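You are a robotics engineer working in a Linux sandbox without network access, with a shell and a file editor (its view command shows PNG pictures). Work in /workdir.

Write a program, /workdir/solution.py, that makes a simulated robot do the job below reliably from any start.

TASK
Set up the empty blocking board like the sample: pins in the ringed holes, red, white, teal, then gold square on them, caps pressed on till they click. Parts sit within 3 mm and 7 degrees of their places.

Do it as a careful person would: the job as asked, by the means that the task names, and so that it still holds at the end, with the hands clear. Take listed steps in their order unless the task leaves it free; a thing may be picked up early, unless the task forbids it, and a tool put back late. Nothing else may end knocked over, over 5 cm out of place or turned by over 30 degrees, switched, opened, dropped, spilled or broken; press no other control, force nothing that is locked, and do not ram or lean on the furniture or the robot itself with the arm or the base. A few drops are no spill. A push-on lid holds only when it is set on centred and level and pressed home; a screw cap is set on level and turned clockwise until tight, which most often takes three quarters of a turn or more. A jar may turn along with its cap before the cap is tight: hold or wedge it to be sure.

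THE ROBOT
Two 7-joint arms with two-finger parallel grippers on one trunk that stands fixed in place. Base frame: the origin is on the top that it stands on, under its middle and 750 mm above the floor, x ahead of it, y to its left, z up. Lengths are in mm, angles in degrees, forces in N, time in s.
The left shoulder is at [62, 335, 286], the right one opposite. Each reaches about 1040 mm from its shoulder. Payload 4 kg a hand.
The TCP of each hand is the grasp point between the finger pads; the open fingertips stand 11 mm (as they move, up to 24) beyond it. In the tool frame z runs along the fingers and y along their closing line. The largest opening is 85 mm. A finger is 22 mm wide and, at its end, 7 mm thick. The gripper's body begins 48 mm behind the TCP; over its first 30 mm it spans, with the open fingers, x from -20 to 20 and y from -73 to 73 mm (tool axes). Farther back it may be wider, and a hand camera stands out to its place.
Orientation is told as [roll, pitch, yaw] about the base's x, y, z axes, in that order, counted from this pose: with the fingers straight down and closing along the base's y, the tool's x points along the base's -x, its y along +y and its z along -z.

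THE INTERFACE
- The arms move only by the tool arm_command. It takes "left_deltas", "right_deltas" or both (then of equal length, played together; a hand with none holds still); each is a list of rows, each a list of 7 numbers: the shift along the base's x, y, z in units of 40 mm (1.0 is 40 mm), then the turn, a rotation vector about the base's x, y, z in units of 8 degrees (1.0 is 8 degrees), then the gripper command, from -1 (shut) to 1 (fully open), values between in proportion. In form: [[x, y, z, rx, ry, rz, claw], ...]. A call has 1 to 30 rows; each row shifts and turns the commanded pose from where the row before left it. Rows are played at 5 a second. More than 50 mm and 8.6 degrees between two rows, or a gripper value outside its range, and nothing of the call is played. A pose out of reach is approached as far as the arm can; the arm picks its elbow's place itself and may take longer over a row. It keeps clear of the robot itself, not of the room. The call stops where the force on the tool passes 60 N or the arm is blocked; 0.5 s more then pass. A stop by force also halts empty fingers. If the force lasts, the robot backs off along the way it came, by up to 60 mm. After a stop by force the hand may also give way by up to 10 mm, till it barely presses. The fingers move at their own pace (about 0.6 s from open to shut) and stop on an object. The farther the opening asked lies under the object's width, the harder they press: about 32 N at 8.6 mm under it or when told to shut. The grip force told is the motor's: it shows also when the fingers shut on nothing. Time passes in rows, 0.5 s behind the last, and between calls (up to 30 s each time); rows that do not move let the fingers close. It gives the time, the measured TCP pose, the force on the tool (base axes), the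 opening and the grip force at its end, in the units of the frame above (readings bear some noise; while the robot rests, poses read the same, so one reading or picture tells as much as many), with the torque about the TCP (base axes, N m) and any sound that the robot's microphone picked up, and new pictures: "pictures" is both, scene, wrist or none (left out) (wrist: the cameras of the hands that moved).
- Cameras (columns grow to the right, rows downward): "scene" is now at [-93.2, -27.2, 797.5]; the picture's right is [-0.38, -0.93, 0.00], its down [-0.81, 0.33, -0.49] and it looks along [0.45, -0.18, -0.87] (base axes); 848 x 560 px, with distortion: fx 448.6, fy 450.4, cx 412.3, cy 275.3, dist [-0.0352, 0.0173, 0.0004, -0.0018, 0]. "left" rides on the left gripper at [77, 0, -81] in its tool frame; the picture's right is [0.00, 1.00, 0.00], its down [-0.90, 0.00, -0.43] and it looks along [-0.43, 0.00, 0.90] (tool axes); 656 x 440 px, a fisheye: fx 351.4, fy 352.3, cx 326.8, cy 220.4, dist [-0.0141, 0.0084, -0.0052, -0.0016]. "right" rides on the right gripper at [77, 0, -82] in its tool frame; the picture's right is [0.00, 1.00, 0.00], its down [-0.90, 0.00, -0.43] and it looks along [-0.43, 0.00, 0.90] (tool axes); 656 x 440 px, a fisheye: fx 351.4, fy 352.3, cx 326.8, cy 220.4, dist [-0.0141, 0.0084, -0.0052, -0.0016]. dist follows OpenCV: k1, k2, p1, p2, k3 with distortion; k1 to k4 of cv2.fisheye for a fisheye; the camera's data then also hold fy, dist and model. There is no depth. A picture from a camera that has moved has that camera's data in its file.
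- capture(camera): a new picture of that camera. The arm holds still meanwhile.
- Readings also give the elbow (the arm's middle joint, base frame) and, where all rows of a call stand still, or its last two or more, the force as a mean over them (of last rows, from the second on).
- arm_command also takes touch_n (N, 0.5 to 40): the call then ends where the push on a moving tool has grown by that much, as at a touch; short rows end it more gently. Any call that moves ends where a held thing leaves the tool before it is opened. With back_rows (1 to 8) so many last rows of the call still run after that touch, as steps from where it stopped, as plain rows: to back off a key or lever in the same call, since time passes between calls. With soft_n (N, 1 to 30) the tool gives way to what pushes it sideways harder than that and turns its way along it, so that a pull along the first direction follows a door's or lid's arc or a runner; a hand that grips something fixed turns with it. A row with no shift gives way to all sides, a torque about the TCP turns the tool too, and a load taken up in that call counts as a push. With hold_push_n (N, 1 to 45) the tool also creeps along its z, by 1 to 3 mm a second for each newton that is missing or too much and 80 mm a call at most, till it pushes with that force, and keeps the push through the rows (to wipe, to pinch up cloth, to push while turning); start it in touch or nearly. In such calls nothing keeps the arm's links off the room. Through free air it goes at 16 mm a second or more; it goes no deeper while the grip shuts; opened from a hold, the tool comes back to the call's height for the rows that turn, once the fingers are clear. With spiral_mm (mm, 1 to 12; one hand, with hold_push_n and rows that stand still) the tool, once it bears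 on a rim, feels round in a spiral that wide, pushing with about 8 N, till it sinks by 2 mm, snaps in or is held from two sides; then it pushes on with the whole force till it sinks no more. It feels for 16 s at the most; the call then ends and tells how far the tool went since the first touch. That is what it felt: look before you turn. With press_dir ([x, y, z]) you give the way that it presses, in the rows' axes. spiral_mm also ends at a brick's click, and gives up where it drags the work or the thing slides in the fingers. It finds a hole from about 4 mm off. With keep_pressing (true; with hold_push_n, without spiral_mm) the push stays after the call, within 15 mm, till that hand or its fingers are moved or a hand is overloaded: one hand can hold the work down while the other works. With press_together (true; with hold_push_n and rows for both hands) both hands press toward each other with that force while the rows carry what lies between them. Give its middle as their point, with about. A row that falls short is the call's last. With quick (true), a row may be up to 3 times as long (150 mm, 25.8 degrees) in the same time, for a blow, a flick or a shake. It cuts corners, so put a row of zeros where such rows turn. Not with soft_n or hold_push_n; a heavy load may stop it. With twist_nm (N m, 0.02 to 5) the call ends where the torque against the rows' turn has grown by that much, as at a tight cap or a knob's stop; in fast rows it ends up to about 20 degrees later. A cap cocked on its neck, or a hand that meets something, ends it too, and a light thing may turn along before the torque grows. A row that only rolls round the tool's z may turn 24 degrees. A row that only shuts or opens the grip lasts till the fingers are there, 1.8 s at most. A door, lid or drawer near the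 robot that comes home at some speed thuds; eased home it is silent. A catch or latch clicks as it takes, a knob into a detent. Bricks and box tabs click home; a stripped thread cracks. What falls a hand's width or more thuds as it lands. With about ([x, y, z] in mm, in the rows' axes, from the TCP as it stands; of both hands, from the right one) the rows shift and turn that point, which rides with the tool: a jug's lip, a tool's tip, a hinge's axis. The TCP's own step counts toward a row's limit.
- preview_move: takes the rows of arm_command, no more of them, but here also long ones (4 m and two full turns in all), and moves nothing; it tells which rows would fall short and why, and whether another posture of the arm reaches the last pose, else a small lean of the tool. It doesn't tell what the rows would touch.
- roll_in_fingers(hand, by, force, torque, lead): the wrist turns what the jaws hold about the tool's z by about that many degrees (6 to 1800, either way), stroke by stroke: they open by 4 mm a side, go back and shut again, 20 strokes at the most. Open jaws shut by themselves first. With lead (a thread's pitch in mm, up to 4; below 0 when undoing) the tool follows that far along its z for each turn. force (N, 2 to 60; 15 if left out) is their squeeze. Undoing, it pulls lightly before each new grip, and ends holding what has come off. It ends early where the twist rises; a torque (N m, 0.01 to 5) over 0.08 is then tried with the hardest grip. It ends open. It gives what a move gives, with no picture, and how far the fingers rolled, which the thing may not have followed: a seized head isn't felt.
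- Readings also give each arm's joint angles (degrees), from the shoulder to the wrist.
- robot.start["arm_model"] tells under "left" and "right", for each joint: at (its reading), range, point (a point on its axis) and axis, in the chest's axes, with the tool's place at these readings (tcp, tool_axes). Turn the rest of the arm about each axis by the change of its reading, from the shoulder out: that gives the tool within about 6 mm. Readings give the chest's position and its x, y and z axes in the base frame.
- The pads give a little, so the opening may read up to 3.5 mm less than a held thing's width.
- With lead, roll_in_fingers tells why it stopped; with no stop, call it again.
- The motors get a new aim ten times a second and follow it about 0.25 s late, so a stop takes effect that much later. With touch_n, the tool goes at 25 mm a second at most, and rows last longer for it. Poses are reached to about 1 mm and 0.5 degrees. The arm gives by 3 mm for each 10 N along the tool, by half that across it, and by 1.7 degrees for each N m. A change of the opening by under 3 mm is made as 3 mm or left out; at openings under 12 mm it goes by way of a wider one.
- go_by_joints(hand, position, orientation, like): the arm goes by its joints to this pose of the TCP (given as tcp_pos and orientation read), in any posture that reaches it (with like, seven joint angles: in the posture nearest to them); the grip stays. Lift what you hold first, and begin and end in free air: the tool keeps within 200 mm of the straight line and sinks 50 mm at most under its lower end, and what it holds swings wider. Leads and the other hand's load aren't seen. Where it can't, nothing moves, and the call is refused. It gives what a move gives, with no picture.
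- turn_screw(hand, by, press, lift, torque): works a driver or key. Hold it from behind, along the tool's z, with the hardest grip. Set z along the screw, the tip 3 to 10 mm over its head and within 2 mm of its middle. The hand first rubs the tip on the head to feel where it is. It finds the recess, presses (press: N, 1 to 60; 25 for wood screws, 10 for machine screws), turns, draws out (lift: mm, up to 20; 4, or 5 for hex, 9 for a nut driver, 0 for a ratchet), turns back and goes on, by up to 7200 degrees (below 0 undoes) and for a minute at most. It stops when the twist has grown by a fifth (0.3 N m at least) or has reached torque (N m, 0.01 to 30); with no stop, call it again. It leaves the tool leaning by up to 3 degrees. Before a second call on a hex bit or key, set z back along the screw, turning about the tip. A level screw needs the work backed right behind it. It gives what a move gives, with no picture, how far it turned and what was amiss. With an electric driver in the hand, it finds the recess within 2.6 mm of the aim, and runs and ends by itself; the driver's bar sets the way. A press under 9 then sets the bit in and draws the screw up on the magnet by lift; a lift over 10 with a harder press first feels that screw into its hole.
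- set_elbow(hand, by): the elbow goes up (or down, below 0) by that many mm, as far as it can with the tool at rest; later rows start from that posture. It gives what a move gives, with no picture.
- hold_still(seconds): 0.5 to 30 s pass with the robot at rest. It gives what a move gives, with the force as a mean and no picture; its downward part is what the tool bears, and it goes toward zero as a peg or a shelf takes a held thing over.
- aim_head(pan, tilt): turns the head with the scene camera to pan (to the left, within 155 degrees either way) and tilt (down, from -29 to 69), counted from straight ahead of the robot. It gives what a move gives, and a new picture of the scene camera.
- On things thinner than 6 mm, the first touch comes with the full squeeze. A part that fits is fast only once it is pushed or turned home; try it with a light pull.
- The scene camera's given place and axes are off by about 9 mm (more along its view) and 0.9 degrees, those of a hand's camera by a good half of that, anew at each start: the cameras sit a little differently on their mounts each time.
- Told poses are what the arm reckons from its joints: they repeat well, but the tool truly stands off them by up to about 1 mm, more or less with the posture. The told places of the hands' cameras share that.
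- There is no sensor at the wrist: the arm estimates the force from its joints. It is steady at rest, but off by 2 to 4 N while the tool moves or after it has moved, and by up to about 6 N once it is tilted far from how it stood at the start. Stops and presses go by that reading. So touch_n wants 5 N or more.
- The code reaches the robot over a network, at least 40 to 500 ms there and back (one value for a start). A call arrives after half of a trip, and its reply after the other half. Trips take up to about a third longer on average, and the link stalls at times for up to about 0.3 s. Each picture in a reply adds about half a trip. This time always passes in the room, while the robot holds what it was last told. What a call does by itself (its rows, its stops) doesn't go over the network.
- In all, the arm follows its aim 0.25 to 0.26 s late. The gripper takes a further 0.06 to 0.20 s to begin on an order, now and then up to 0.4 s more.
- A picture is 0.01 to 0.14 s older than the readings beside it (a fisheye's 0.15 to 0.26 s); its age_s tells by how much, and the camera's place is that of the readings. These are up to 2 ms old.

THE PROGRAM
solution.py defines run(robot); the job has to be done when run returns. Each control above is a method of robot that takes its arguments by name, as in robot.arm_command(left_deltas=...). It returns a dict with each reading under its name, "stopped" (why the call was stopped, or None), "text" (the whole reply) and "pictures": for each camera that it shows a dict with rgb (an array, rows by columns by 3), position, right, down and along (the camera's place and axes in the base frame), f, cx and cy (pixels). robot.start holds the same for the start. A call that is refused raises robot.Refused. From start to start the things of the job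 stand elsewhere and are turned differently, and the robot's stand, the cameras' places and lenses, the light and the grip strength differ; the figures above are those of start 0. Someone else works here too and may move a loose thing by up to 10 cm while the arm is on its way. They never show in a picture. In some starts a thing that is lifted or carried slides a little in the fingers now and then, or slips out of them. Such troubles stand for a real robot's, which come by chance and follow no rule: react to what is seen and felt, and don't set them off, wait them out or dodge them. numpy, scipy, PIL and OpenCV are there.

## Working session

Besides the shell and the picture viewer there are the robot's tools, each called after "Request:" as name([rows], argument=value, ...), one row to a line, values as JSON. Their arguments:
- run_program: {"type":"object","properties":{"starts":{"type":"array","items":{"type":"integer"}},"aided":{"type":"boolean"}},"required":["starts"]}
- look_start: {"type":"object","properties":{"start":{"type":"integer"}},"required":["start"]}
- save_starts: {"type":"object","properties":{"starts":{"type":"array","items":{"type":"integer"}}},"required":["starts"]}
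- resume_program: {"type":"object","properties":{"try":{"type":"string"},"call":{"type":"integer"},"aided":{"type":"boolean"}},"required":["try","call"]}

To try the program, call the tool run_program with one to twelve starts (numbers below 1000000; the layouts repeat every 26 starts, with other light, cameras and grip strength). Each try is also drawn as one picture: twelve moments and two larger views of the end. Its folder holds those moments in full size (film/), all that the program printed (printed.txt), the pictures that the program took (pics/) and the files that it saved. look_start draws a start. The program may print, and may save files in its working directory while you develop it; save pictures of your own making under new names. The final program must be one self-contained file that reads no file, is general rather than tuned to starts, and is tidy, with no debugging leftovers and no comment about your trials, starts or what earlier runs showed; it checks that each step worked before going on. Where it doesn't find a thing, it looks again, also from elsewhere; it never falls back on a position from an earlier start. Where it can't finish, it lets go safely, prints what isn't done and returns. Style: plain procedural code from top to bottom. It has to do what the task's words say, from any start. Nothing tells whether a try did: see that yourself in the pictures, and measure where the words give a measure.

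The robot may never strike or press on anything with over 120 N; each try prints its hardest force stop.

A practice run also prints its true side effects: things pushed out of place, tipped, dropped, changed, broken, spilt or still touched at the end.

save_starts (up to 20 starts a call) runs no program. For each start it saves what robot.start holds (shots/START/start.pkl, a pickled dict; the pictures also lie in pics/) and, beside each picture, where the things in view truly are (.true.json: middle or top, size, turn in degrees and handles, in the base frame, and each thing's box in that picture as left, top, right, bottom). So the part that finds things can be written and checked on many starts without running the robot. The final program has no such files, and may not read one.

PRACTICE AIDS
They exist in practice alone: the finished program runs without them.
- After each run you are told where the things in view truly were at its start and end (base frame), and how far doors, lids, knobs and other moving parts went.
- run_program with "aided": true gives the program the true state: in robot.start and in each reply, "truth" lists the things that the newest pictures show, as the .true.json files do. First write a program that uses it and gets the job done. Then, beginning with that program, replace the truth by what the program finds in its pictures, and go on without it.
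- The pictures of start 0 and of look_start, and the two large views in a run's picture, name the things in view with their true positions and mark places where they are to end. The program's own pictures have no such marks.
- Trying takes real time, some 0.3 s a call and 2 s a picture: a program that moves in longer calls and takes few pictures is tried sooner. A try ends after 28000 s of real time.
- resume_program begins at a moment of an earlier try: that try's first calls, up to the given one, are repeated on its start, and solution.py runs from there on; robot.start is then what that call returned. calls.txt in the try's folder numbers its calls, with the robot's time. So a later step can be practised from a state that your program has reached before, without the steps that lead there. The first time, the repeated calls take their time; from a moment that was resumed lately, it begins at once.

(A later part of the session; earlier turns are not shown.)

```bash
cd /workdir; cat src/m_motion.py src/n_look.py
```

```text
# ------------------------------------------------------------------ motion

SHOULDER = np.array([62.0, -335.0, 286.0])
UPPER_ARM, FOREARM, WRIST = 421.0, 314.0, 310.0
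SWIVELS = np.radians(np.arange(-50, 51, 10.0))[:, None]
EYE, SIGHT = np.array([77.0, 0.0, -82.0]), np.array([-0.43, 0.0, 0.9])
HOME = np.array([460.0, -230.0, 280.0]), np.array([0.0, 0.0, 180.0])
TALLEST, SAG = 80.0, 55.0
HANG = {None: 25.0, 'pin': 68.0, 'square': 32.0, 'cap': 28.0}    # how far hand and load reach under the TCP
HELD_WIDTHS = {'pin': (3.5, 9.0), 'square': (50.0, 62.0), 'cap': (11.0, 19.0)}


class Missed(Exception):
    """A step did not come out as it should."""


class Stuck(Missed):
    """The arm can't get there from its present posture."""


def stance(yaw, pitch=0.0, roll=0.0):
    """An attitude, with its yaw inside the span that the wrist turns through."""
    return np.array([roll, pitch, (yaw - 10.0) % 360 + 10.0])


def attitude_of(axes):
    roll, pitch, yaw = Rotation.from_matrix(axes @ DOWN).as_euler('xyz', degrees=True)
    return stance(yaw, pitch, roll)


def azimuth(place):
    return bearing(place[:2] - SHOULDER[:2])


def within_reach(place, attitude):
    return 262 < np.linalg.norm(place - WRIST * tool_axes(attitude)[:, 2] - SHOULDER) < 724


def twist(start, end, axis):
    return np.degrees(np.arctan2((np.cross(start, end) * axis).sum(-1), (start * end).sum(-1)))


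def posture(place, attitude):
    """The easiest elbow-up posture for a pose: its strain (1 with the wrist at its ends), joint angles and elbow."""
    axes = tool_axes(attitude)
    span = place - WRIST * axes[:, 2] - SHOULDER
    length, way = np.linalg.norm(span), unit(span)
    along = min((UPPER_ARM ** 2 - FOREARM ** 2 + length ** 2) / (2 * length), UPPER_ARM - 1)
    side = unit(np.cross(UP, way))
    out = np.cos(SWIVELS) * np.cross(way, side) + np.sin(SWIVELS) * side
    elbows = along * way + np.sqrt(UPPER_ARM ** 2 - along ** 2) * out
    upper, fore = unit(elbows), unit(span - elbows)
    second, fourth, sixth = unit(np.cross(UP, upper)), unit(np.cross(upper, fore)), unit(np.cross(fore, axes[:, 2]))
    second *= np.sign(second @ side + 1e-9)[:, None]
    joints = np.stack([twist(heading(90), second, UP), twist(UP, upper, second), twist(second, fourth, -upper),
                       twist(upper, fore, fourth), twist(fourth, sixth, -fore), twist(fore, axes[:, 2], sixth),
                       twist(sixth, -axes[:, 1], -axes[:, 2])], -1)
    strains = (np.abs(joints[:, 4:]) / [175, 117, 175]).max(-1)
    best = np.argmin(strains ** 6 + 0.5 * SWIVELS[:, 0] ** 2)
    return strains[best], joints[best], SHOULDER + elbows[best]


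def strain(place, attitude):
    return posture(place, attitude)[0] if within_reach(place, attitude) else np.inf


def heard(reply):
    """Keep a reply's readings."""
    roll, pitch, yaw = reply['right_orientation']
    before = S['attitude'][2]
    S['at'] = np.array(reply['right_tcp_pos'], float)
    S['attitude'] = np.array([roll, pitch, before + wrap(yaw - before)])
    S['axes'] = tool_axes(S['attitude'])
    S['force'] = np.array(reply['right_force'], float)
    S['elbow'] = np.array(reply['right_elbow'], float)
    S['width'] = reply['right_gripper_width']
    S['sounds'] += reply.get('heard') or ''
    return reply


def forget_aim():
    S['aim'] = (S['at'], S['attitude'])


def rows_between(start, end, claw, pace, spin):
    shift, change = end[0] - start[0], end[1] - start[1]
    span = np.hypot(change[1], abs(change[0]) + abs(change[2]))
    count = int(max(np.ceil(np.linalg.norm(shift) / pace), np.ceil(span / spin)))
    axes = [tool_axes(start[1] + change * k / max(count, 1)) for k in range(count + 1)]
    return [[*map(float, shift / count / 40), *map(float, turn_between(a, b) / 8), claw]
            for a, b in zip(axes, axes[1:])]


def rows_through(poses, pace, spin):
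    return [row for a, b in zip(poses, poses[1:]) for row in rows_between(a, b, S['claw'], pace, spin)]


def still(count):
    return [[0.0] * 6 + [S['claw']]] * count


def play(rows, **options):
    """Play rows on the working arm, under half a turn in each call; gives why it stopped, or None."""
    for first in range(0, len(rows), 21):
        reply = heard(S['robot'].arm_command(right_deltas=rows[first:first + 21], **options))
        if reply['stopped']:
            forget_aim()
            if S['held']:
                check_held()
            return reply['stopped']
    return None


def still_held():
    """Whether the jaws still hold what they took."""
    if S['held'] and not HELD_WIDTHS[S['held']][0] < S['width'] < HELD_WIDTHS[S['held']][1]:
        S.update(held=None, lost=S['at'], caps=[])
    return S['held'] is not None


def check_held():
    thing = S['held']
    if not still_held():
        raise Missed(f'the {thing} is not in the hand')


def arrived(place, attitude):
    return np.linalg.norm(S['at'] - place) < 6 and np.abs(S['attitude'] - attitude).max() < 3


def path(poses, pace=40.0, rest=0):
    """Go through poses (place, attitude), pace mm a row at most, then rest for some rows."""
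    place, attitude = poses[-1]
    for stops in (poses, poses[-1:]):
        if play(rows_through([S['aim']] + stops, pace, 8.2) + still(rest)):
            raise Missed('the arm was stopped on its way')
        if arrived(place, attitude):
            settled = 0.4 * (rest >= 2)
            S['aim'] = (place + settled * (S['at'] - place), attitude + settled * (S['attitude'] - attitude))
            return
        forget_aim()
        if np.linalg.norm(S['at'] - place) > 30 or np.linalg.norm(S['force']) > 9:
            break
    raise Stuck('the arm fell short')


def move(place, attitude=None, **options):
    path([(np.array(place, float), S['aim'][1] if attitude is None else attitude)], **options)


def push(place, force, pace):
    """Go straight toward a place; True if the push on the tool grew by that force on the way."""
    start, attitude = S['aim']
    end = S['aim'] = (np.array(place, float), attitude)
    stopped = play(rows_through([(start, attitude), end], pace, 8.2), touch_n=force)
    if stopped and 'as much as was asked' in stopped:
        way = unit(end[0] - start)
        S['aim'] = (start + way * ((S['at'] - start) @ way), attitude)
    return stopped is not None


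def feel(place, force, pace):
    """Go straight toward a place; True if the tool met something. The force reading wavers, so a touch has to repeat."""
    stop = None
    for _ in range(5):
        if not push(place, force, pace):
            return False
        if stop is not None and np.linalg.norm(S['at'] - stop) < 1.5:
            break
        stop = S['at']
    return True


def thread(mouth, attitude, sink, step=0.0):
    """Lower the held thing until its point is sink mm into a mouth; False if it doesn't go in.

    With a step, it is lifted after a miss and tried that far beside."""
    offsets = [np.zeros(2)] + ([*step * circle(6), *2 * step * circle(12)] if step else [])
    stops = []
    for _ in range(len(offsets)):
        offset = offsets.pop(0)
        place, _ = holding_at(mouth + np.r_[offset, 0], attitude, S['point'])
        move(place + 13 * UP, attitude, pace=20, rest=3)
        S['sounds'] = ''
        met = feel(place - sink * UP, 6, 2.0)
        stop = S['at'][2] - place[2]
        print('thread', offset, met, stop, S['sounds'])
        if not met or 'snap' in S['sounds'] or stop < max([0] + [height for height, _ in stops]) - 0.7 * sink:
            return True
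        stops.append((stop, offset))
        offsets[:0] = [spot for height, spot in stops if height < stop - 0.7 * sink][:1]
        move(np.r_[S['aim'][0][:2], place[2] + 13], pace=10)
    return False


def clear_height():
    """The TCP's height at which the hand and its load pass over everything."""
    return TALLEST + 10 + HANG[S['held']]


def rise(more=0.0):
    place = S['aim'][0]
    if place[2] < clear_height() + more - 1:
        move([place[0], place[1], clear_height() + more], pace=20)


def route(start, end):
    """Poses that lead up, across and down to a pose, as low as the arm's reach allows."""
    for extra in (0, 40, 80, 140, 0):
        a, b = [(np.r_[place[:2], max(place[2], clear_height() + extra)], attitude) for place, attitude in (start, end)]
        if all(within_reach(a[0] + t * (b[0] - a[0]), a[1] + t * (b[1] - a[1])) for t in np.linspace(0, 1, 15)):
            break
    return [a, b, end]


def rehearse(poses):
    """What the arm would fall short of on a way through these poses; empty if nothing."""
    pace, spin = 60.0, 12.0
    while len(rows_through([S['aim']] + poses, pace, spin)) > 30:
        pace, spin = 1.2 * pace, 1.2 * spin
    text = S['robot'].preview_move(right_deltas=rows_through([S['aim']] + poses, pace, spin) or still(1))['text']
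    return text if 'would fall short' in text else ''


def swing(place, attitude):
    """Go by the joints into the easiest posture for a pose; False if the arm finds no way."""
    try:
        reply = heard(S['robot'].go_by_joints(hand='right', position=place.tolist(), orientation=wrap(attitude).tolist(),
                                              like=posture(place, attitude)[1].tolist()))
    except S['robot'].Refused as why:
        print('refused', place, attitude, why)
        return False
    S['attitude'][2] = attitude[2] + wrap(S['attitude'][2] - attitude[2])
    forget_aim()
    if S['held']:
        check_held()
    if reply['stopped']:
        raise Missed('the arm was stopped on its way')
    return True


def toward_home(pose, share):
    return [now + share * (home - now) for now, home in zip(pose, HOME)]


def travel(place, attitude, rest=3):
    """Go to a pose over the top of everything: in a line where that keeps the elbow up, else by the joints."""
    poses = route(S['aim'], (place, attitude))
    sagged = np.linalg.norm(S['elbow'] - posture(*S['aim'])[2]) > 110
    try:
        if sagged or abs(attitude[2] - S['aim'][1][2]) > 70 or rehearse(poses):
            rise(SAG)
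            above = np.r_[place[:2], max(place[2], clear_height() + SAG)], attitude
            for share in (0.0, 0.3, 0.6):
                via = toward_home(above, share)
                if swing(*via) or swing(*HOME) and swing(*via):
                    break
                move(*toward_home(S['aim'], 0.35))
            else:
                raise Stuck('the arm found no way')
            poses = [above] * (share > 0) + [(place, attitude)]
        path(poses, rest=rest)
    except Missed:
        S['failed'].append((place, attitude))
        raise


def alike(a, b):
    return apart(a[0], b[0]) < 8 and np.abs(a[1] - b[1]).max() < 7


def best_plan(plans):
    """The poses of the cheapest of some plans (cost, poses) that the arm can take with ease and that has not failed."""
    rated = []
    for cost, poses in plans:
        strains = np.array([strain(*pose) for pose in poses])
        if strains.max() < 0.97:
            failures = sum(alike(pose, other) for pose in poses for other in S['failed'])
            rated.append((cost + 4 * (strains ** 6).sum() + 4 * failures, poses))
    for _, poses in sorted(rated, key=lambda plan: plan[0])[:14]:
        trouble = rehearse(route(S['aim'], poses[0]))
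        if not trouble or 'another posture of the arm reaches' in trouble:
            return poses
    raise Stuck('no way was found to reach the place')


def close_in(pose, what):
    """Lower the open fingers round a thing."""
    feel(pose[0], 8, 6)
    if np.linalg.norm(S['at'] - pose[0]) > 2.5 or np.abs(S['attitude'] - pose[1]).max() > 2:
        S['failed'].append(pose)
        raise Missed(f'the fingers did not get round the {what}')


def set_opening(opening):
    """The opening that the fingers take along with the next rows."""
    S['claw'] = float(np.clip(opening / 42.5 - 1, -1, 1))


def grip(opening):
    set_opening(opening)
    play(still(1))


def take(thing, opening, point, axis, over=None):
    """Shut the fingers on a thing. Note a point and an axis of it in the hand, and the attitude for setting it down."""
    grip(opening)
    if not HELD_WIDTHS[thing][0] < S['width'] < HELD_WIDTHS[thing][1]:
        raise Missed(f'the fingers did not get hold of the {thing}')
    axis = axis @ S['axes']
    axis = unit(axis * ([1, 0, 1] if abs(axis[1]) < 0.8 else [0, 1, 0]))
    S.update(held=thing, point=(point - S['at']) @ S['axes'] * [1, 0, 1], axis=axis, over=over, origin=S['aim'], misses=0)


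def release(opening):
    check_held()
    grip(opening)
    S['held'] = None


def tip_reach(opening):
    """How far the fingertips stand beyond the TCP."""
    return np.sqrt(57.5 ** 2 - (opening / 2 - 5.7) ** 2) - 33.0


def hold_point(attitude, width, opening, depth):
    """Where in the tool's frame a thing's middle lies if the fingertips reach depth mm below it."""
    up = tool_axes(attitude)[2]
    point = np.array([-11 * np.clip(up[0] / 0.707, -1, 1), 0, tip_reach(width)])
    lowest = tip_reach(width) * up[2] - 11 * abs(up[0]) - (opening / 2 + 7) * abs(up[1])
    way = up * [1, 0, 1]
    return point + way * (lowest + depth - point @ up) / (way @ up)


def holding_at(middle, attitude, point):
    """The pose that has a point of the tool's frame at a place."""
    return np.asarray(middle[:3], float) - tool_axes(attitude) @ point, attitude


def raised(pose, by):
    return pose[0] + by * UP, pose[1]


# ------------------------------------------------------------ looking round

LOOKOUTS = ((440, -190, 120), (510, 0, 240), (290, -350, 130), (620, -220, 160), (300, -60, 200))


def look():
    """A picture of the hand camera, with its colour cast and its mount's error taken out."""
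    picture = dict(S['robot'].capture(camera='right')['pictures']['right'], opening=S['width'])
    if S['tones'] is None:
        S['tones'] = tone_curves(mounted(picture, S['fix']))
    return mounted(toned(picture, S['tones']), S['fix'])


def viewpoint(target, attitude, height):
    """The pose at a height from which the hand camera has the target in the middle of its picture."""
    eye, sight = np.array([EYE, SIGHT]) @ tool_axes(attitude).T
    return np.asarray(target[:3], float) - eye + sight * (height + eye[2] - target[2]) / sight[2], attitude


def easy_view(target, yaw, pitch, height):
    """The pose for a picture of a place, as near to this attitude and height as is safe and within reach."""
    views = []
    for swerve in range(-180, 180, 20):
        for tilt in (0, -15, 15, -30):
            for extra in (0, 50, 110):
                pose = viewpoint(target, stance(yaw + swerve, pitch + tilt), max(height, clear_height()) + extra)
                views.append((abs(swerve) / 30 + abs(tilt) / 8 + extra / 15, [pose]))
    return best_plan(views)[0]


def look_at(target, yaw, pitch=15.0, height=0.0):
    travel(*easy_view(target, yaw, pitch, height))
    return look()


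def lookouts(near=None, recall=False):
    """Pictures from high up, with the places they show: first of a given place, then of all the table.

    With recall, those taken before come first."""
    yield from S['overviews'][-2:] if recall else []
    first = [] if near is None else [(near[0], near[1], azimuth(near) + 180)]
    for x, y, yaw in first + list(LOOKOUTS):
        spot = np.array([x, y, 0.0])
        S['overviews'].append((look_at(spot + 40 * heading(yaw), yaw, 20.0, 280.0), spot))
        yield S['overviews'][-1]


def seen_over(cam, point, frame, z):
    """How far from a frame's middle the line of sight to a point passes at height z."""
    if frame is None:
        return np.inf
    return apart(in_line(cam, point, z), frame)


def cap_spots(cam, z):
    """Where at height z a picture shows pink patches of a cap's size."""
    spots = [(on_level(cam, pixel, z), area) for pixel, area in cap_blobs(cam)]
    return [spot for spot, area in spots
            if spot[0] > 0 and 40 < area * (np.linalg.norm(spot - cam['eye']) / cam['f']) ** 2 < 650]


def note_sample(cam):
    """The sample is known by its caps, which stand in a square."""
    tops = np.reshape(cap_spots(cam, CAP_SEATED), (-1, 3))
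    for row in apart(tops[:, None], tops[None]):
        sides = tops[np.abs(row - 2 * PITCH) < 5]
        if S['sample'] is None and len(sides) == 2 and abs(apart(*sides) - 2.83 * PITCH) < 7:
            S['sample'] = sides.mean(0)


def board_in(cam):
    """Whether a picture shows the board where it stood; its frame is refined on that."""
    fit = fit_board(cam, S['board'])
    if fit is None or len(fit[1]) < 6 or apart(fit[0], S['board']) > 3 or abs(fit[0][3] - S['board'][3]) > 2.5:
        return False
    for way in np.round(circle(4)):
        beyond = np.r_[placed(fit[0], way * PITCH), fit[0][3]]
        if len(hole_centres(cam, beyond, np.nonzero(GRID @ way > PITCH)[0])[0]) >= 2:
            return False
    S['board'] = fit[0]
    return True


def find_board():
    """Find the board to be set up: at first the one with all its holes open, later the one near its old place."""
    known = S['board']
    for cam, spot in lookouts(known):
        note_sample(cam)
        for count, frame in grid_guesses(cam, spot, 230):
            if known is None and count < 22 or known is not None and apart(frame, known) > 160:
                continue
            frame[:3] = in_line(cam, frame, BOARD_TOP)
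            if seen_over(cam, frame, S['sample'], BOARD_TOP) < 70:
                continue
            close = look_at(frame, S['aim'][1][2], 15.0)
            for _, guess in grid_guesses(close, frame, 30)[:1]:
                fit = fit_board(close, guess)
                if fit is not None and np.ptp(GRID[fit[1]], axis=0).min() == 4 * PITCH:
                    S['board'] = fit[0]
                    if known is not None:
                        S['board'][3] = known[3] + wrap(fit[0][3] - known[3], 90)
                    return
    raise Missed('the board was not found')


def view_board(pose_of):
    """A picture that shows the board where it is known to be, from the pose that pose_of() gives for that place."""
    for _ in range(3):
        travel(*pose_of())
        cam = look()
        if S['held']:
            check_held()
        if board_in(cam):
            return cam
        find_board()
    raise Missed('the board does not show past the hand')


def overlook_board():
    set_opening(85)
    return view_board(lambda: easy_view(S['board'], S['aim'][1][2], 18.0, 150.0))


def calibrate():
    """Find the error of the hand camera's mount from views of the empty board, and note how the table looks."""
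    set_opening(85)
    find_board()
    views, side = [], azimuth(S['board'])
    for yaw, pitch, height, aside in ((180, 5, 110, 85), (245, 25, 105, 0), (240, -12, 180, 0), (180, 20, 210, 0),
                                      (180, 5, 110, -85), (110, 38, 105, 0), (110, -15, 105, 0)):
        travel(*viewpoint(S['board'][:3] + aside * heading(side + 90), stance(side + yaw, pitch), height))
        cam = look()
        for _, guess in grid_guesses(cam, S['board'], 20)[:1]:
            fit = fit_board(cam, guess)
            if fit is not None and len(fit[1]) >= 12:
                views.append((cam['told'], *fit))
    if len(views) < 5:
        raise Missed('the board did not show in enough views')
    fix, board, worst = solve_mount(views)
    print('calibration', fix, board, worst, len(views))
    if worst > 2.0:
        raise Missed('the views of the board disagree')
    S.update(fix=fix, board=board, overviews=[(mounted(cam['told'], fix), spot) for cam, spot in S['overviews']])
    set_opening(0)
    S['before'] = [cam for cam, _ in islice(lookouts(), 2)]
    S['first views'] = [mounted(view[0], fix) for view in views] + S['before']


def find_rack():
    """Refine the rack's frame on a picture from straight above."""
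    known = S['rack']
    for frame in rack_candidates(known):
        for _ in range(2):
            cam = look_at(frame, frame[3] % 180 + 90, 24.0)
            score, guess = rack_guess(cam, frame, 100)
            if score < 0.6:
                break
            aimed, (frame, share) = frame, fit_block(cam, guess, RACK_HALF)
            print('rack', score, frame, share)
            if share > 0.5 and apart(frame, aimed) < 15:
                if known is not None:
                    frame[3] = known[3] + wrap(frame[3] - known[3], 180)
                S['rack'] = frame
                return
    raise Missed('the rack was not found')


def rack_candidates(known):
    if known is not None:
        yield known
    for cam, spot in lookouts(known, known is None):
        score, frame = rack_guess(cam, spot, 230)
        if score > 0.6:
            yield frame
```

```bash
cd /workdir; cat src/c_rack.py src/o_room.py src/s_run.py; cat dbg.py e11.py lg.py t15.py
```

```text
# ---------------------------------------------------------------- the rack

RACK_TOP, RACK_HALF = 20.0, np.array([90.0, 25.0])
SLOTS = np.array([(-67.5, 0), (-22.5, 0), (22.5, 0), (67.5, 0)])


def best_rectangle(mask, spots, half, yaws, band=8.0):
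    """The frame whose rectangle the mask fills best and least spills out of, with that score."""
    step = np.linalg.norm(spots[0, 1] - spots[0, 0])
    size = np.ceil((np.linalg.norm(half) + 1.5 * band) / step) * step
    plane = mesh(size, size, step)
    best = (-1.0, None)
    for yaw in yaws:
        beyond = (np.abs(plane @ np.array([heading(yaw)[:2], heading(yaw + 90)[:2]]).T) - half).max(-1)
        inside, outside = beyond < 0, (beyond > 0.25 * band) & (beyond < 1.25 * band)
        kernel = inside / inside.sum() - outside / outside.sum()
        score = cv2.filter2D(mask.astype(np.float32), -1, kernel.astype(np.float32), borderType=cv2.BORDER_CONSTANT)
        at = np.unravel_index(score.argmax(), score.shape)
        if score[at] > best[0]:
            best = (float(score[at]), np.r_[spots[at], yaw])
    return best


def fit_block(cam, frame, half):
    """The frame of a light block on the dark table, seen from above and refined on its outline; the share of that seen."""
    frame = np.array(frame, float)
    for reach, loss in ((12.0, 'soft_l1'), (6.0, 'soft_l1'), (2.5, 'cauchy')):
        offsets = np.linspace(-reach, reach, 41)
        edges = []
        for k in range(4):
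            normal = np.round(circle(4)[k])
            depth, length = half[k % 2], half[1 - k % 2]
            along = np.arange(-length + 4, length - 3, 3.0)[:, None] * [-normal[1], normal[0]]
            red = colours_at(cam, placed(frame, along[:, None] + normal * (depth - offsets)[:, None]))[..., 0]
            shift, strength = steepest(np.minimum(red, 200), offsets)
            points = placed(frame, along + normal * (depth - shift)[:, None])
            edges += [(point[0], point[1], k, depth) for point in points[strength > 10]]
        if len(edges) < 20:
            return frame, 0.0
        edges = np.array(edges)

        def misfit(x):
            a = np.radians(x[2] + 90 * edges[:, 2])
            out = (edges[:, 0] - x[0]) * np.cos(a) + (edges[:, 1] - x[1]) * np.sin(a) - edges[:, 3]
            return np.r_[out - x[3] - x[4] * edges[:, 3] / half[0], 2 * x[3:], 0.02 * (x[:2] - frame[:2])]
        fit = least_squares(misfit, [frame[0], frame[1], frame[3], 0.0, 0.0], loss=loss, f_scale=0.25 * reach)
        frame[[0, 1, 3]] = fit.x[:3]
    good = np.abs(fit.fun[:-4]) < 0.7
    return frame, min(good[edges[:, 2] == k].sum() * 3.0 / (2 * half[1 - k % 2] - 7) for k in range(4))


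def rack_guess(cam, near, reach):
    spots = placed([near[0], near[1], RACK_TOP, 0], mesh(reach + 100, reach + 100, 2.5))
    return best_rectangle(is_wood(colours_at(cam, spots)), spots, RACK_HALF, np.arange(0, 180, 4), 12.0)


# ---------------------------------------------------------------- the pins

PIN_R, PIN_LENGTH, PIN_IN_RACK, PIN_FOOT = 3.0, 64.0, 4.0, 6.0
PIN_TOP = PIN_FOOT + PIN_LENGTH


def edge_strength(cam, points, normals):
    """How much the colour changes across an outline at these points, up to 1."""
    change = colours_at(cam, points + 0.5 * normals) - colours_at(cam, points - 0.5 * normals)
    return np.tanh(np.nan_to_num(np.linalg.norm(change, axis=-1)) / 80)


def pin_foot(cam, foot, forward):
    """Where the foot of a hanging pin shows, at the height at which it is expected; None if it doesn't."""
    side, ahead = np.cross(UP, forward), (cam['eye'] - foot) @ forward
    shifts = placed(np.r_[0, 0, 0, bearing(forward)], mesh(3.5, 1.25, 0.125))[..., None, :]
    arc = np.array([heading(bearing(ahead * forward) + a) for a in np.linspace(-60, 60, 9)])
    score = edge_strength(cam, foot + shifts + PIN_R * arc, arc).mean(-1)
    if ahead > 0:    # seen from behind, the fingers hide the pin's flanks
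        flanks = np.repeat([side, -side], 6, axis=0)
        heights = np.tile(np.arange(1.0, 13.0, 2.0), 2)[:, None] * UP
        score = np.sqrt(score * edge_strength(cam, foot + shifts + PIN_R * flanks + heights, flanks).mean(-1))
    score = cv2.GaussianBlur(score, (0, 0), 1.5) - 0.04 * np.linalg.norm(shifts[..., 0, :], axis=-1)
    at = np.unravel_index(score.argmax(), score.shape)
    return foot + shifts[at][0] if score[at] > 0.25 else None


# -------------------------------------------------------- room for the hand

def pin_tops():
    return placed(S['board'], CORNERS, PIN_TOP - BOARD_TOP)


def standing_pins():
    """The tops of the pins that are set, and of those that wait in the rack."""
    done = [k for k in range(4) if k not in S['open']]
    return np.vstack([pin_tops()[done], placed(S['rack'], SLOTS[len(done) + 1:], PIN_TOP - RACK_TOP)])


def hand_points():
    """Points on the outside of the hand and its camera, in the tool's frame."""
    points, spread = [], max(21.25 * (S['claw'] + 1), 13)
    for z in np.arange(20, -100, -8.0):
        wide, thick = np.interp(-z, [-24, 27, 70], [spread + 8, spread + 32, 67]), np.interp(-z, [0, 30, 70, 90], [12, 22, 24, 45])
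        points += [(x, side * wide, z) for x in (-thick, 0, thick) for side in (-1, 1)]
        points += [(side * thick, y * wide, z) for y in (-0.5, 0.5) for side in (-1, 1) if z < 0]
    points += [EYE + [x, y, z] for x in (-22, 0, 22) for y in (-30, -10, 10, 30) for z in (-20, 20)]
    return np.array(points)


def is_table(rgb):
    return (rgb.max(-1) < 125) & (np.ptp(rgb, axis=-1) < 0.2 * rgb.max(-1) + 7)


def crowding(poses):
    """For each pose, how many points of the hand lie where no picture has shown free air."""
    points = np.array([place + hand_points() @ tool_axes(attitude).T for place, attitude in poses])
    taken = points[..., 2] < TALLEST + 4
    known = np.zeros_like(taken)
    for cam in [cam for cam, _ in S['overviews'][-3:]] + S['views'][-3:]:
        pixels = project(cam, points)
        rgb = sample(cam['rgb'], pixels)
        shown = np.isfinite(rgb[..., 0]) & ~hidden_by_hand(cam, pixels)
        known |= shown
        taken &= ~(shown & (is_table(np.nan_to_num(rgb)) | (pinkness(np.nan_to_num(rgb)) > 0)))
    for frame, half in ((S['rack'], RACK_HALF), (S['board'], np.array([BOARD_HALF] * 2))):
        over = within(frame, points, half + 12)
        taken = np.where(over, within(frame, points, half) & (points[..., 2] < frame[2]), taken & known)
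    for top in standing_pins():
        taken |= (apart(points, top) < 17) & (points[..., 2] < TALLEST + 2)
    return taken.sum(-1)


def within(frame, points, half):
    local = (points - frame[:3]) @ np.array([heading(frame[3]), heading(frame[3] + 90)]).T
    return (np.abs(local) < half).all(-1)


def roomiest(plans):
    counts = crowding([poses[0] for _, poses in plans])
    return best_plan([(cost + count, poses) for (cost, poses), count in zip(plans, counts)])


# ----------------------------------------------------------------- the job

def park_other_arm(robot):
    place, attitude = np.array(robot.start['left_tcp_pos'], float), np.array(robot.start['left_orientation'], float)
    swerve = -bearing(place - SHOULDER * [1, -1, 1])
    end = np.array([420.0, 335.0, 340.0]), attitude + [0, 0, swerve]
    heard(robot.arm_command(left_deltas=rows_between((place, attitude), end, 1.0, 40.0, 8.0)))
    forget_aim()


def get_clear(miss):
    """Lift the hand over everything, whatever state it is in, and unwind an arm that is stuck."""
    stuck = isinstance(miss, Stuck)
    for _ in range(3):
        try:
            rise(SAG * stuck)
            break
        except Missed:
            stuck = True
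            forget_aim()
    if stuck:
        swing(*HOME)


def put_back():
    """Set what the hand holds down where it was taken, and lift the hand clear."""
    try:
        if still_held():
            place, attitude = S['origin']
            travel(place + 25 * UP, attitude)
            feel(place, 6, 3)
            release(S['width'] + 12)
            S['lost'] = S['at']
        rise()
    except Missed as miss:
        get_clear(miss)


def persist(step, *details):
    """Do a step, and again after each miss, until one kind of miss keeps coming."""
    misses = []
    while True:
        try:
            return step(*details)
        except Missed as miss:
            misses.append(str(miss))
            if misses.count(misses[-1]) > (2 if 'not found' in misses[-1] else 5) or len(misses) > 14:
                raise
            print(f'Trying again: {miss}.')
            get_clear(miss)
            S['misses'] += 1
            if S['misses'] >= 3:
                put_back()


def inspect():
    """Check in a last picture that there is a cap on every pin."""
    cam = overlook_board()
    if not all(pink_at(cam, top) for top in pin_tops()):
        raise Missed('a cap does not show on its pin')


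def begin(robot):
    S.update({'robot': robot, 'fix': np.zeros(6), 'tones': None, 'claw': 1.0, 'attitude': np.zeros(3), 'sounds': '',
              'held': None, 'lost': None, 'misses': 0, 'failed': [], 'views': [], 'overviews': [],
              'board': None, 'rack': None, 'sample': None, 'squares': {}, 'taken': [], 'caps': [],
              'open': [0, 1, 2, 3], 'bare': [0, 1, 2, 3], 'to press': []})
    scene = robot.start['pictures']['scene']
    note_sample(mounted(toned(scene, tone_curves(mounted(scene, S['fix']))), S['fix']))
    park_other_arm(robot)


def run(robot):
    begin(robot)
    steps = [('finding the board', calibrate)]
    steps += [(f'pin {number}', set_pin) for number in (1, 2, 3, 4)]
    steps += [(f'the {colour} square', lay_square, level) for level, colour in enumerate(COLOURS)]
    steps += [(f'cap {number}', cap_pin) for number in (1, 2, 3, 4)]
    steps += [('the last check', inspect)]
    try:
        swing(*HOME)
        while steps:
            persist(*steps[0][1:])
            steps.pop(0)
        print('Done: the board is set up like the sample.')
    except Missed as miss:
        print(f"Not done: {', '.join(step[0] for step in steps)} ({miss}).")
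        get_clear(miss)
        put_back()


import pickle, time, sys, traceback
np.set_printoptions(precision=2, suppress=True, linewidth=170)
LOG = []; DROPS = {}
TRACE = open('trace.txt', 'w')
import builtins
def print(*a, **k):
    builtins.print(*a, file=TRACE, flush=True)
    if str(a[0]).startswith(('Trying', 'Done', 'Not done', 'real', 'Traceback')): builtins.print(*a)
class Logged:
    def __init__(self, robot):
        self.r = robot; self.start = robot.start; self.Refused = robot.Refused; self.n = 0
        self.last = None; self.count = {}; self.wait = None
    def inject(self, name, kw):
        held = S.get('held')
        if held != self.last or held and S['origin'] is not self.origin:
            self.last, self.origin, self.wait = held, S.get('origin'), None
            if held:
                self.count[held] = self.count.get(held, 0) + 1
                self.wait = DROPS.get((held, self.count[held]))
        if self.wait is None or name not in ('arm_command', 'go_by_joints'): return
        if name == 'go_by_joints':
            if self.wait > 20: self.wait -= 20; return
            rows = [[*((np.array(kw['position']) - S['at']) / 40 / 20).tolist(), 0, 0, 0, S['claw']]] * 20
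        else:
            rows = kw['right_deltas']
            if self.wait >= len(rows) or 'touch_n' in kw: self.wait = max(self.wait - len(rows), 0); return
        k, self.wait = self.wait, None
        wide = min(1.0, (S['width'] + 9) / 42.5 - 1)
        more = [r[:6] + [wide] for r in (rows[k:] + [[0] * 7] * 3)[:3]]
        self.r.arm_command(right_deltas=rows[:k] + more + [[0] * 6 + [wide]] * 2)
        r = self.r.arm_command(right_deltas=[[0] * 6 + [S['claw']]] * 3)
        builtins.print('injected', held, self.count[held], r['right_tcp_pos'])
        return dict(r, stopped='the held thing left the tool')
    def __getattr__(self, name):
        def call(**kw):
            who = [f.name for f in traceback.extract_stack()[:-1] if f.name not in ('call', 'play', 'path', 'move', 'run', '<module>', 'persist', 'inner', '_run_code', '_run_module_as_main', 'run_path', '_run_module_code')][-3:]
            if LOG and LOG[-1]['reply'].get('time_s', 0) > 1900: raise RuntimeError('too long')
            r = self.inject(name, kw) or getattr(self.r, name)(**kw); self.n += 1
            e = dict(n=self.n, name=name, who=who, reply={k: v for k, v in r.items() if k not in ('pictures',)}, fix=S.get('fix'), at=S.get('at'), axes=S.get('axes'),
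                     state={k: (np.array(v) if isinstance(v, np.ndarray) else v) for k, v in S.items() if k in ('board', 'rack', 'held', 'point', 'sample', 'aim')})
            if r.get('pictures'):
                e['pics'] = {c: dict(p, rgb=cv2.imencode('.png', p['rgb'])[1]) for c, p in r['pictures'].items()}
            LOG.append(e)
            if name == 'preview_move':
                if 'would fall short' in r['text']: print('  #%d preview' % self.n, '/'.join(who), r['text'][:260].replace('\n', ' '))
            elif name == 'capture':
                print('  #%d capture' % self.n, '/'.join(who))
            elif 'right_tcp_pos' in r:
                print('  #%d' % self.n, '/'.join(who), 't', r['time_s'], r['right_tcp_pos'], r['right_orientation'], 'F', r['right_force'], 'w', r['right_gripper_width'], r['right_grasp_force'],
                      'J', [round(j) for j in r['right_joint angles']], (r['stopped'] or '')[:90], r.get('heard') or '', r['text'][-300:] if 'spiral_mm' in kw else '')
            return r
        return call
def dump():
    pickle.dump(LOG, open('log.pkl', 'wb'))
def logged(job):
    def inner(robot):
        t = time.time()
        try:
            job(Logged(robot))
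        except Exception:
            print(traceback.format_exc()[-700:].join(['Traceback ', '']))
        finally:
            dump(); print('real', round(time.time() - t))
    return inner
def job(robot):
    rng = np.random.default_rng(int(abs(robot.start['pictures']['scene']['f']) * 1000) + 1)
    begin(robot); swing(*HOME); persist(calibrate)
    drops = rng.choice(4, 2, replace=False)
    try:
        for k in range(4):
            if k in drops: DROPS['pin', robot.count.get('pin', 0) + 1] = int(rng.integers(2, 13))
            persist(set_pin)
        print('Done')
    except Missed as miss:
        print('Not done', miss)
run = logged(job)
from dev import *
def load(run):
    L=pickle.load(open(sorted(glob.glob(f'runs/{run}/log.pkl') or glob.glob(f'runs/{run}*/log.pkl'))[0],'rb'))
    for e in L:
        for c,p in e.get('pics',{}).items(): p['rgb']=cv2.imdecode(p['rgb'],1)
    first=[e for e in L if 'pics' in e][0]; tones=tone_curves(mounted(first['pics']['right'],np.zeros(6)))
    for e in L: e['tones']=tones
    return {e['n']:e for e in L}
def camof(e,fix=None): return mounted(dict(toned(e['pics']['right'],e['tones']),opening=e['reply'].get('right_gripper_width',30)), e['fix'] if fix is None else fix)
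def truth(e,name): return [t for t in e['reply'].get('truth') or [] if t['name']==name]
if __name__=='__main__':
    L=load(sys.argv[1]); sc=float(sys.argv[2]); c=[int(v) for v in sys.argv[3].split(',')]; cols=int(sys.argv[4])
    ns=[int(k) for k in sys.argv[5:]] or [n for n in L if 'pics' in L[n]]
    ims=[]
    for k in ns:
        im=cv2.resize(L[k]['pics']['right']['rgb'][c[1]:c[3],c[0]:c[2]],None,fx=sc,fy=sc,interpolation=cv2.INTER_CUBIC if sc>1 else cv2.INTER_AREA)
        cv2.putText(im,str(k),(4,14),0,0.5,(255,255,0),1); ims.append(im)
    while len(ims)%cols: ims.append(ims[0]*0)
    save('/tmp/a.png',np.vstack([np.hstack(ims[i:i+cols]) for i in range(0,len(ims),cols)]))
from lg import *
ims=[]
for s in sys.argv[1:]:
    L=load('027_start'+s)
    lo=[n for n,e in L.items() if 'pics' in e and 'lookouts' in e['who']]
    first=[n for n,e in L.items() if 'pics' in e and 'find_rack' in ' '.join(e['who']) or 'pics' in e and e['state']['rack'] is not None][0]
    ref=[n for n in lo if n<first][-2:]
    last=[n for n,e in L.items() if e['state']['held']=='pin' and e['reply'].get('stopped')=='the held thing left the tool'][-1]
    aft=[n for n in lo if n>last][:2]
    for a,b in zip(ref,aft):
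        A,B=camof(L[a]),camof(L[b])
        print(s,a,b,(A['eye']-B['eye']).round(2),turn_between(A['axes'],B['axes']).round(2))
        px=np.stack(np.meshgrid(np.arange(656.),np.arange(440.)),-1)
        pts=on_level(B,px,10.)
        W=np.nan_to_num(colours_at(A,pts))
        d=np.abs(cv2.GaussianBlur(W,(0,0),.8)-cv2.GaussianBlur(B['rgb'].astype(np.float32),(0,0),.8))*5
        ims.append(np.hstack([B['rgb'],d])[:330])
save('/tmp/a.png',np.vstack(ims))
```

```bash
cd /workdir; cat src/q_squares.py src/r_caps.py
```

```text
# ---------------------------------------------------------- laying squares

def stack_height(level):
    """The height of the underside of the square at this level of the stack."""
    return BOARD_TOP + level * SQUARE_THICK


def square_candidates(colour):
    if colour in S['squares']:
        yield S['squares'][colour]
    for cam, spot in lookouts(S['squares'].get(colour), colour not in S['squares']):
        found = []
        for guess in square_guesses(cam, spot, 300, STAND_TOP + STITCH):
            if min(seen_over(cam, guess, frame, stack_height(3)) for frame in (S['sample'], S['board'])) > 40:
                frame, quality, name = fit_square(cam, guess)
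                if quality > 0.35:
                    S['squares'][name] = frame
                    found += [frame] * (name == colour)
        yield from found


def find_square(colour):
    """The middle of a loose square's underside, and its axes."""
    for guess in square_candidates(colour):
        cam = look_at(guess, S['aim'][1][2], 20.0)
        frame, quality, name = fit_square(cam, guess, True)
        for floor in (0.0, STAND_TOP):
            if quality > 0.55 and name == colour and abs(frame[2] - STITCH - floor) < 4:
                frame = S['squares'][colour] = fit_square(cam, np.r_[frame[:2], floor + STITCH, frame[3]])[0]
                return np.r_[frame[:2], floor], turn(frame[3] * UP)
    raise Missed(f'the {colour} square was not found')


def leaning_square(cam, near, reach, colour):
    """The tipped frame of the square of a colour that shows near a place, at whatever height; None if none shows."""
    fits = [fit_square(cam, guess, True) for z in (-15, 5, 25, 45, 75)
            for guess in square_guesses(cam, in_line(cam, near, z), reach, z)
            if seen_over(cam, guess, S['sample'], stack_height(3)) > 40]
    fits = [fit for fit in fits if fit[2] == colour]
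    if fits:
        frame, quality, name = fit_leaning(cam, max(fits, key=lambda fit: fit[1])[0])
        print('leaning', frame, quality, name)
        if quality > 0.55 and name == colour:
            return frame
    return None


def find_dropped_square(colour):
    """The middle of the underside, and the axes, of a square that may lie or lean anywhere."""
    for cam, spot in lookouts(S['lost']):
        frame = leaning_square(cam, spot, 150, colour)
        for height in () if frame is None else (0.0, 150.0):
            close = leaning_square(look_at(frame, S['aim'][1][2], 22.0, height), frame, 20, colour)
            if close is not None:
                axes = square_axes(close)
                return close[:3] - STITCH * axes[:, 2], axes
    raise Missed(f'the {colour} square was not found')


def board_view(attitude, point):
    """The pose from which the camera sees the board past a held square."""
    place, _ = holding_at(np.r_[S['board'][:2], PIN_TOP + 16], attitude, point)
    return place + (45 + attitude[1]) * heading(attitude[2]), attitude


def take_square(colour, level):
    set_opening(68)
    dropped = colour in S['taken']
    middle, axes = find_dropped_square(colour) if dropped else find_square(colour)
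    plans = []
    for pitch in (20, 10, 28, 36, 44, 0):
        point = hold_point(stance(0, pitch), 2 * SQUARE_HALF, 68, 3.0 if middle[2] == STAND_TOP else -1.0)
        for k in range(4):
            attitude = attitude_of(axes @ tool_axes(stance(90 * k, pitch)))
            for j in range(4):
                over = stance(S['board'][3] + 90 * j, pitch)
                end = holding_at(np.r_[S['board'][:2], stack_height(level)], over, point)
                cost = abs(pitch - 20) / 10 + abs(over[2] - attitude[2]) / 120 + abs(attitude[0]) / 3
                plans.append((cost, [holding_at(middle, attitude, point), board_view(over, point), end]))
    pick, _, end = roomiest(plans) if dropped else best_plan(plans)
    travel(pick[0] + 22 * axes[:, 2], pick[1])
    if not dropped:
        frame, quality, name = fit_square(look(), S['squares'][colour])
        if quality < 0.35 or name != colour or apart(frame, middle) > 4:
            raise Missed(f'the {colour} square no longer lies there')
    close_in(pick, 'square')
    take('square', 0, middle, axes[:, 2], end[1])
    S['taken'].append(colour)
    move(pick[0] + 20 * UP, pace=10)


def square_with_board():
    """The attitude in which the held square lies square with the board."""
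    return stance(S['over'][2] + wrap(S['board'][3] - S['over'][2], 90), S['over'][1])


def stacked(cam, level):
    """Whether a picture shows the right square on the pins, down at its level."""
    meant = np.r_[S['board'][:2], stack_height(level) + STITCH, S['board'][3]]
    frame, quality, name = fit_square(cam, meant, True)
    print('stack', frame - meant, quality, name)
    return quality > 0.35 and name == COLOURS[level] and apart(frame, meant) < 3.5 and abs(frame[2] - meant[2]) < 6


def lay_square(level):
    colour = COLOURS[level]
    if not still_held():
        if colour in S['taken'] and stacked(overlook_board(), level):
            return
        take_square(colour, level)
    cam = view_board(lambda: board_view(square_with_board(), S['point']))
    attitude = square_with_board()
    meant = np.r_[S['at'] + S['axes'] @ S['point'] + STITCH * UP, S['attitude'][2]]
    seen, quality = fit_hanging(cam, meant)
    print('in hand', seen - meant, quality)
    if quality > 0.4:
        S['point'] = (seen[:3] - STITCH * UP - S['at']) @ S['axes']
        askew = seen[3] - meant[3]
        attitude = attitude - [0, 0, askew * np.clip(abs(askew) - 1.5, 0, 1)]
    tops = np.r_[S['board'][:2], PIN_TOP]
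    move(*holding_at(tops + 18 * UP, attitude, S['point']))
    if not thread(tops, attitude, 12, 1.8):
        raise Missed(f'the {colour} square did not go over the pins')
    feel(holding_at(np.r_[tops[:2], stack_height(level) + 1], attitude, S['point'])[0], 6, 4)
    release(66)
    S['lost'] = S['at']
    rise()
    play(still(2))
    if not stacked(look(), level):
        raise Missed(f'the {colour} square does not lie on the pins')


# ------------------------------------------------------------ fitting caps

CAP_GRIP, CAP_OPEN = 10.0, 23.0
END_COST = 5.0


def loose_caps(cam):
    """Where a picture shows caps that are not on a pin."""
    return [spot for spot in cap_spots(cam, CAP_R)
            if 150 < apart(spot, SHOULDER) < 830 and seen_over(cam, spot, S['sample'], CAP_SEATED) > 48
            and seen_over(cam, spot, pin_tops(), CAP_SEATED).min() > 10]


def cap_candidates():
    yield from list(S['caps'])
    for cam, _ in lookouts(S['lost']):
        S['caps'] = sorted(loose_caps(cam), key=lambda spot: apart(spot, S['rack'] if S['lost'] is None else S['lost']))
        yield from list(S['caps'])


def forget_cap(spot):
    S['caps'] = [other for other in S['caps'] if apart(other, spot) > 12]


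def cap_views(guess):
    """Two close pictures of the cap near a guess, and where their lines of sight to it cross; None if none is there."""
    yaw = azimuth(guess) + 180 + np.clip(S['aim'][1][2] - azimuth(guess) - 180, -70, 70)
    cams, pixels = [], []
    for count, (swerve, pitch) in enumerate(((0, 28), (0, 0), (70, 0), (-140, 0))):
        cam = look_at(guess, yaw + swerve, pitch)
        spots, yaw = [spot for spot in loose_caps(cam) if seen_over(cam, spot, guess, guess[2]) < 25], S['aim'][1][2]
        if spots:
            cams.append(cam)
            pixels.append(project(cam, min(spots, key=lambda spot: seen_over(cam, spot, guess, guess[2]))))
            guess = on_level(cam, pixels[-1], guess[2])
        if len(cams) == 2:
            return cams, crossing(cams, pixels)
        if count and not cams:
            break
    return None


def find_cap():
    """The middle of a loose cap and the way to its closed end."""
    for guess in cap_candidates():
        forget_cap(guess)
        seen = cap_views(guess)
        if seen is None:
            continue
        cams, near = seen
        S['views'] += cams
        for floor in (0.0, RACK_TOP + within(S['board'], near, BOARD_HALF) * (BOARD_TOP - RACK_TOP), stack_height(4)):
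            if abs(near[2] - floor - CAP_R) < 9:
                near[2] = floor + CAP_R
        cap = measure_cap(cams, near, range(0, 360, 10), 8)
        if cap is not None:
            S['caps'].insert(0, cap[0])
            return cap
    raise Missed('a loose cap was not found')


def pink_at(cam, middle):
    """Whether a picture shows a cap's colour round a point."""
    patch = sample(cam['rgb'], project(cam, middle) + mesh(7, 7, 1) * cam['f'] / np.linalg.norm(middle - cam['eye']))
    r, g, b = np.moveaxis(np.nan_to_num(patch), -1, 0)
    return ((r > 1.2 * g + 8) & (b > 0.85 * g) | (np.minimum(r, b) > g + 4) & (g > 140)).mean() > 0.15


def cap_pose(middle, attitude, depth):
    return holding_at(middle, attitude, hold_point(attitude, 2 * CAP_R, CAP_OPEN, depth))


def slant_pose(middle, yaw):
    """The pose that takes a lying cap slantwise from behind its closed end, so that a quarter turn stands it up."""
    return cap_pose(middle, stance(yaw + 180, -45), 6.0)


def way_on_rack():
    """The way that a cap on the rack should point, to leave room for the slanting hand."""
    rest = np.r_[S['rack'][:2], RACK_TOP + CAP_R]
    ways = azimuth(rest) + np.array([-110, -125, -95, -140, 110, 125, 95, 140])
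    poses = [slant_pose(rest, way) for way in ways]
    return ways[np.argmin(crowding(poses) + 0.1 * np.arange(len(ways)) + [100 * (not within_reach(*p)) for p in poses])]


def grasp_cap(pose, middle, axis, laying):
    """Take a cap; laying is an attitude in which it can be laid down again."""
    travel(*raised(pose, 20))
    if not pink_at(look(), middle):
        raise Missed('the cap no longer lies there')
    close_in(pose, 'cap')
    take('cap', CAP_GRIP, middle, axis, laying)
    S['upright'] = (tool_axes(slant_attitude()) @ S['axis'])[2] > 0.99
    forget_cap(middle)
    move(pose[0] + 16 * UP, pace=8)


def take_lying(middle, axis):
    """Take a lying cap from above, so that it can be laid on the rack the right way round.

    One that lies close along something is taken by its ends."""
    rest, way, plans = np.r_[S['rack'][:2], RACK_TOP + CAP_R], way_on_rack(), []
    for flip in (0, 180):
        for pitch in (0, 10, -10, 20, -20, 30, -30):
            for roll in (0, 5, -5, 10, -10):
                pick = cap_pose(middle - axis, stance(bearing(axis) + flip, pitch, roll), 5.7)
                end = cap_pose(rest - heading(way), stance(way + flip, pitch), 5.7)
                plans.append((abs(pitch) / 12 + abs(roll) / 4, [pick, raised(pick, 95), end]))
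    failures = sum(apart(place, middle) < 25 for place, _ in S['failed'])
    for flip in (90, 270):
        for aside in (-7, 0, 7):
            pick = cap_pose(middle + aside * heading(bearing(axis) + 90), stance(bearing(axis) + flip), 5.7)
            end = cap_pose(rest + aside * heading(way + 90), stance(way + flip), 5.7)
            plans.append((END_COST - 2.0 * failures, [pick, raised(pick, 95), end]))
    pick, _, end = roomiest(plans)
    grasp_cap(pick, middle, axis, end[1])


def take_standing(middle):
    pick, = roomiest([(0.0, [cap_pose(middle, stance(yaw, 45), 5.7)]) for yaw in range(0, 360, 20)])
    grasp_cap(pick, middle, UP, stance(way_on_rack() + 180, -45))


def bare_wood(cam, middle):
    """Whether a picture shows nothing but wood round the place of a cap."""
    wood = is_wood(colours_at(cam, placed([*middle, 0], mesh(13, 13, 2), -CAP_R)))
    return wood.mean() > 0.85 and not any(pink_at(cam, spot) for spot in placed([*middle, 0], 9 * circle(4)))


def put_on_rack():
    """Lay the held cap on a free part of the rack. Gives its middle and the way to its closed end."""
    for _ in range(3):
        rests = placed(S['rack'], [(0, 0), (-45, 0), (45, 0)], CAP_R)
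        travel(*raised(holding_at(rests[0], S['over'], S['point']), 70))
        cam = look()
        check_held()
        for rest in rests:
            if bare_wood(cam, rest):
                end = holding_at(rest, S['over'], S['point'])
                path([raised(end, 45), raised(end, 24)], pace=25)
                feel(end[0] - 2 * UP, 5, 3.5)
                if S['at'][2] < end[0][2] + 11:
                    release(CAP_OPEN)
                    S['caps'].insert(0, rest)
                    move(S['aim'][0] + 22 * UP, pace=11)
                    return rest, S['axes'] @ S['axis']
                move(*raised(end, 45))
        find_rack()
    raise Missed('there is no place on the rack for the cap')


def take_cap():
    """Get a cap into the hand so that it is upright in the attitude for mounting; a lying one goes by way of the rack."""
    if not still_held():
        set_opening(CAP_OPEN)
        middle, axis = find_cap()
        if axis[2]:
            take_standing(middle)
        else:
            take_lying(middle, axis)
    for _ in range(3):
        if S['upright']:
            return
        middle, axis = put_on_rack()
        travel(*viewpoint(middle, stance(azimuth(middle) + 70, 15), 62.0))
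        cam = look()
        S['views'].append(cam)
        cap = measure_cap([cam], middle, bearing(axis) + np.arange(-40, 41, 10), 14)
        if cap is None or cap[1][2]:
            raise Missed('the cap does not lie on the rack as it was laid')
        pose = slant_pose(cap[0], bearing(cap[1]))
        if strain(*pose) < 0.9 and crowding([pose])[0] < 2:
            grasp_cap(pose, *cap, pose[1])
        else:
            take_lying(*cap)
    if not S['upright']:
        raise Missed('the cap does not lie the right way')


def mount_cap():
    """Set a cap on the bare pin that is farthest ahead of the hand."""
    take_cap()
    attitude = slant_attitude()
    forward = -heading(attitude[2])
    cam = view_board(lambda: holding_at(np.r_[(S['board'][:3] - 74 * forward)[:2], TALLEST + 24], attitude, S['point']))
    meant = S['at'] + S['axes'] @ S['point']
    middle, _, share = match_cap([cam], meant, [UP], 9)
    print('in hand', (middle - meant) @ np.array([forward, np.cross(UP, forward)]).T, share)
    if share > 0.1:
        S['point'] = (middle - S['at']) @ S['axes']
    # If this attempt fails, the next one lays the cap down and takes it anew.
    S['upright'] = False
    if shows_hole(cam, middle):
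        S['axis'] = -S['axis']
        raise Missed('the cap is upside down')
    corner = max(S['bare'], key=lambda k: pin_tops()[k] @ forward)
    mouth = pin_tops()[corner] + CAP_HALF * UP
    move(*holding_at(mouth + 22 * UP, attitude, S['point']))
    if not thread(mouth, attitude, 5, 1.3):
        raise Missed('the cap did not go onto its pin')
    feel(S['aim'][0] - 7 * UP, 5, 1.5)
    print('left', (S['at'] + S['axes'] @ S['point'])[2] - CAP_SEATED, S['sounds'])
    release(CAP_OPEN)
    S['bare'].remove(corner)
    if 'snap' not in S['sounds']:
        S['to press'].append(corner)
    rise()


def press_cap(corner):
    """Press a cap with the shut fingertips until it clicks."""
    set_opening(0)
    top = np.r_[pin_tops()[corner][:2], CAP_SEATED + CAP_HALF + tip_reach(0)]
    travel(top + 10 * UP, stance(slant_attitude()[2]), rest=1)
    S['sounds'] = ''
    for force in (10, 20, 32):
        touched = push(top - (4 + 0.4 * force) * UP, force, 1.2)
        print('press', force, touched, S['at'][2] - top[2], S['sounds'])
        if 'snap' in S['sounds']:
            S['to press'].remove(corner)
            rise()
            return
        if S['at'][2] < top[2] - 6:
            S['to press'].remove(corner)
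            S['bare'].append(corner)
            raise Missed('the cap is no longer on its pin')
    raise Missed('the cap did not click')


def cap_pin():
    if not S['to press']:
        mount_cap()
    for corner in list(S['to press']):
        press_cap(corner)
```

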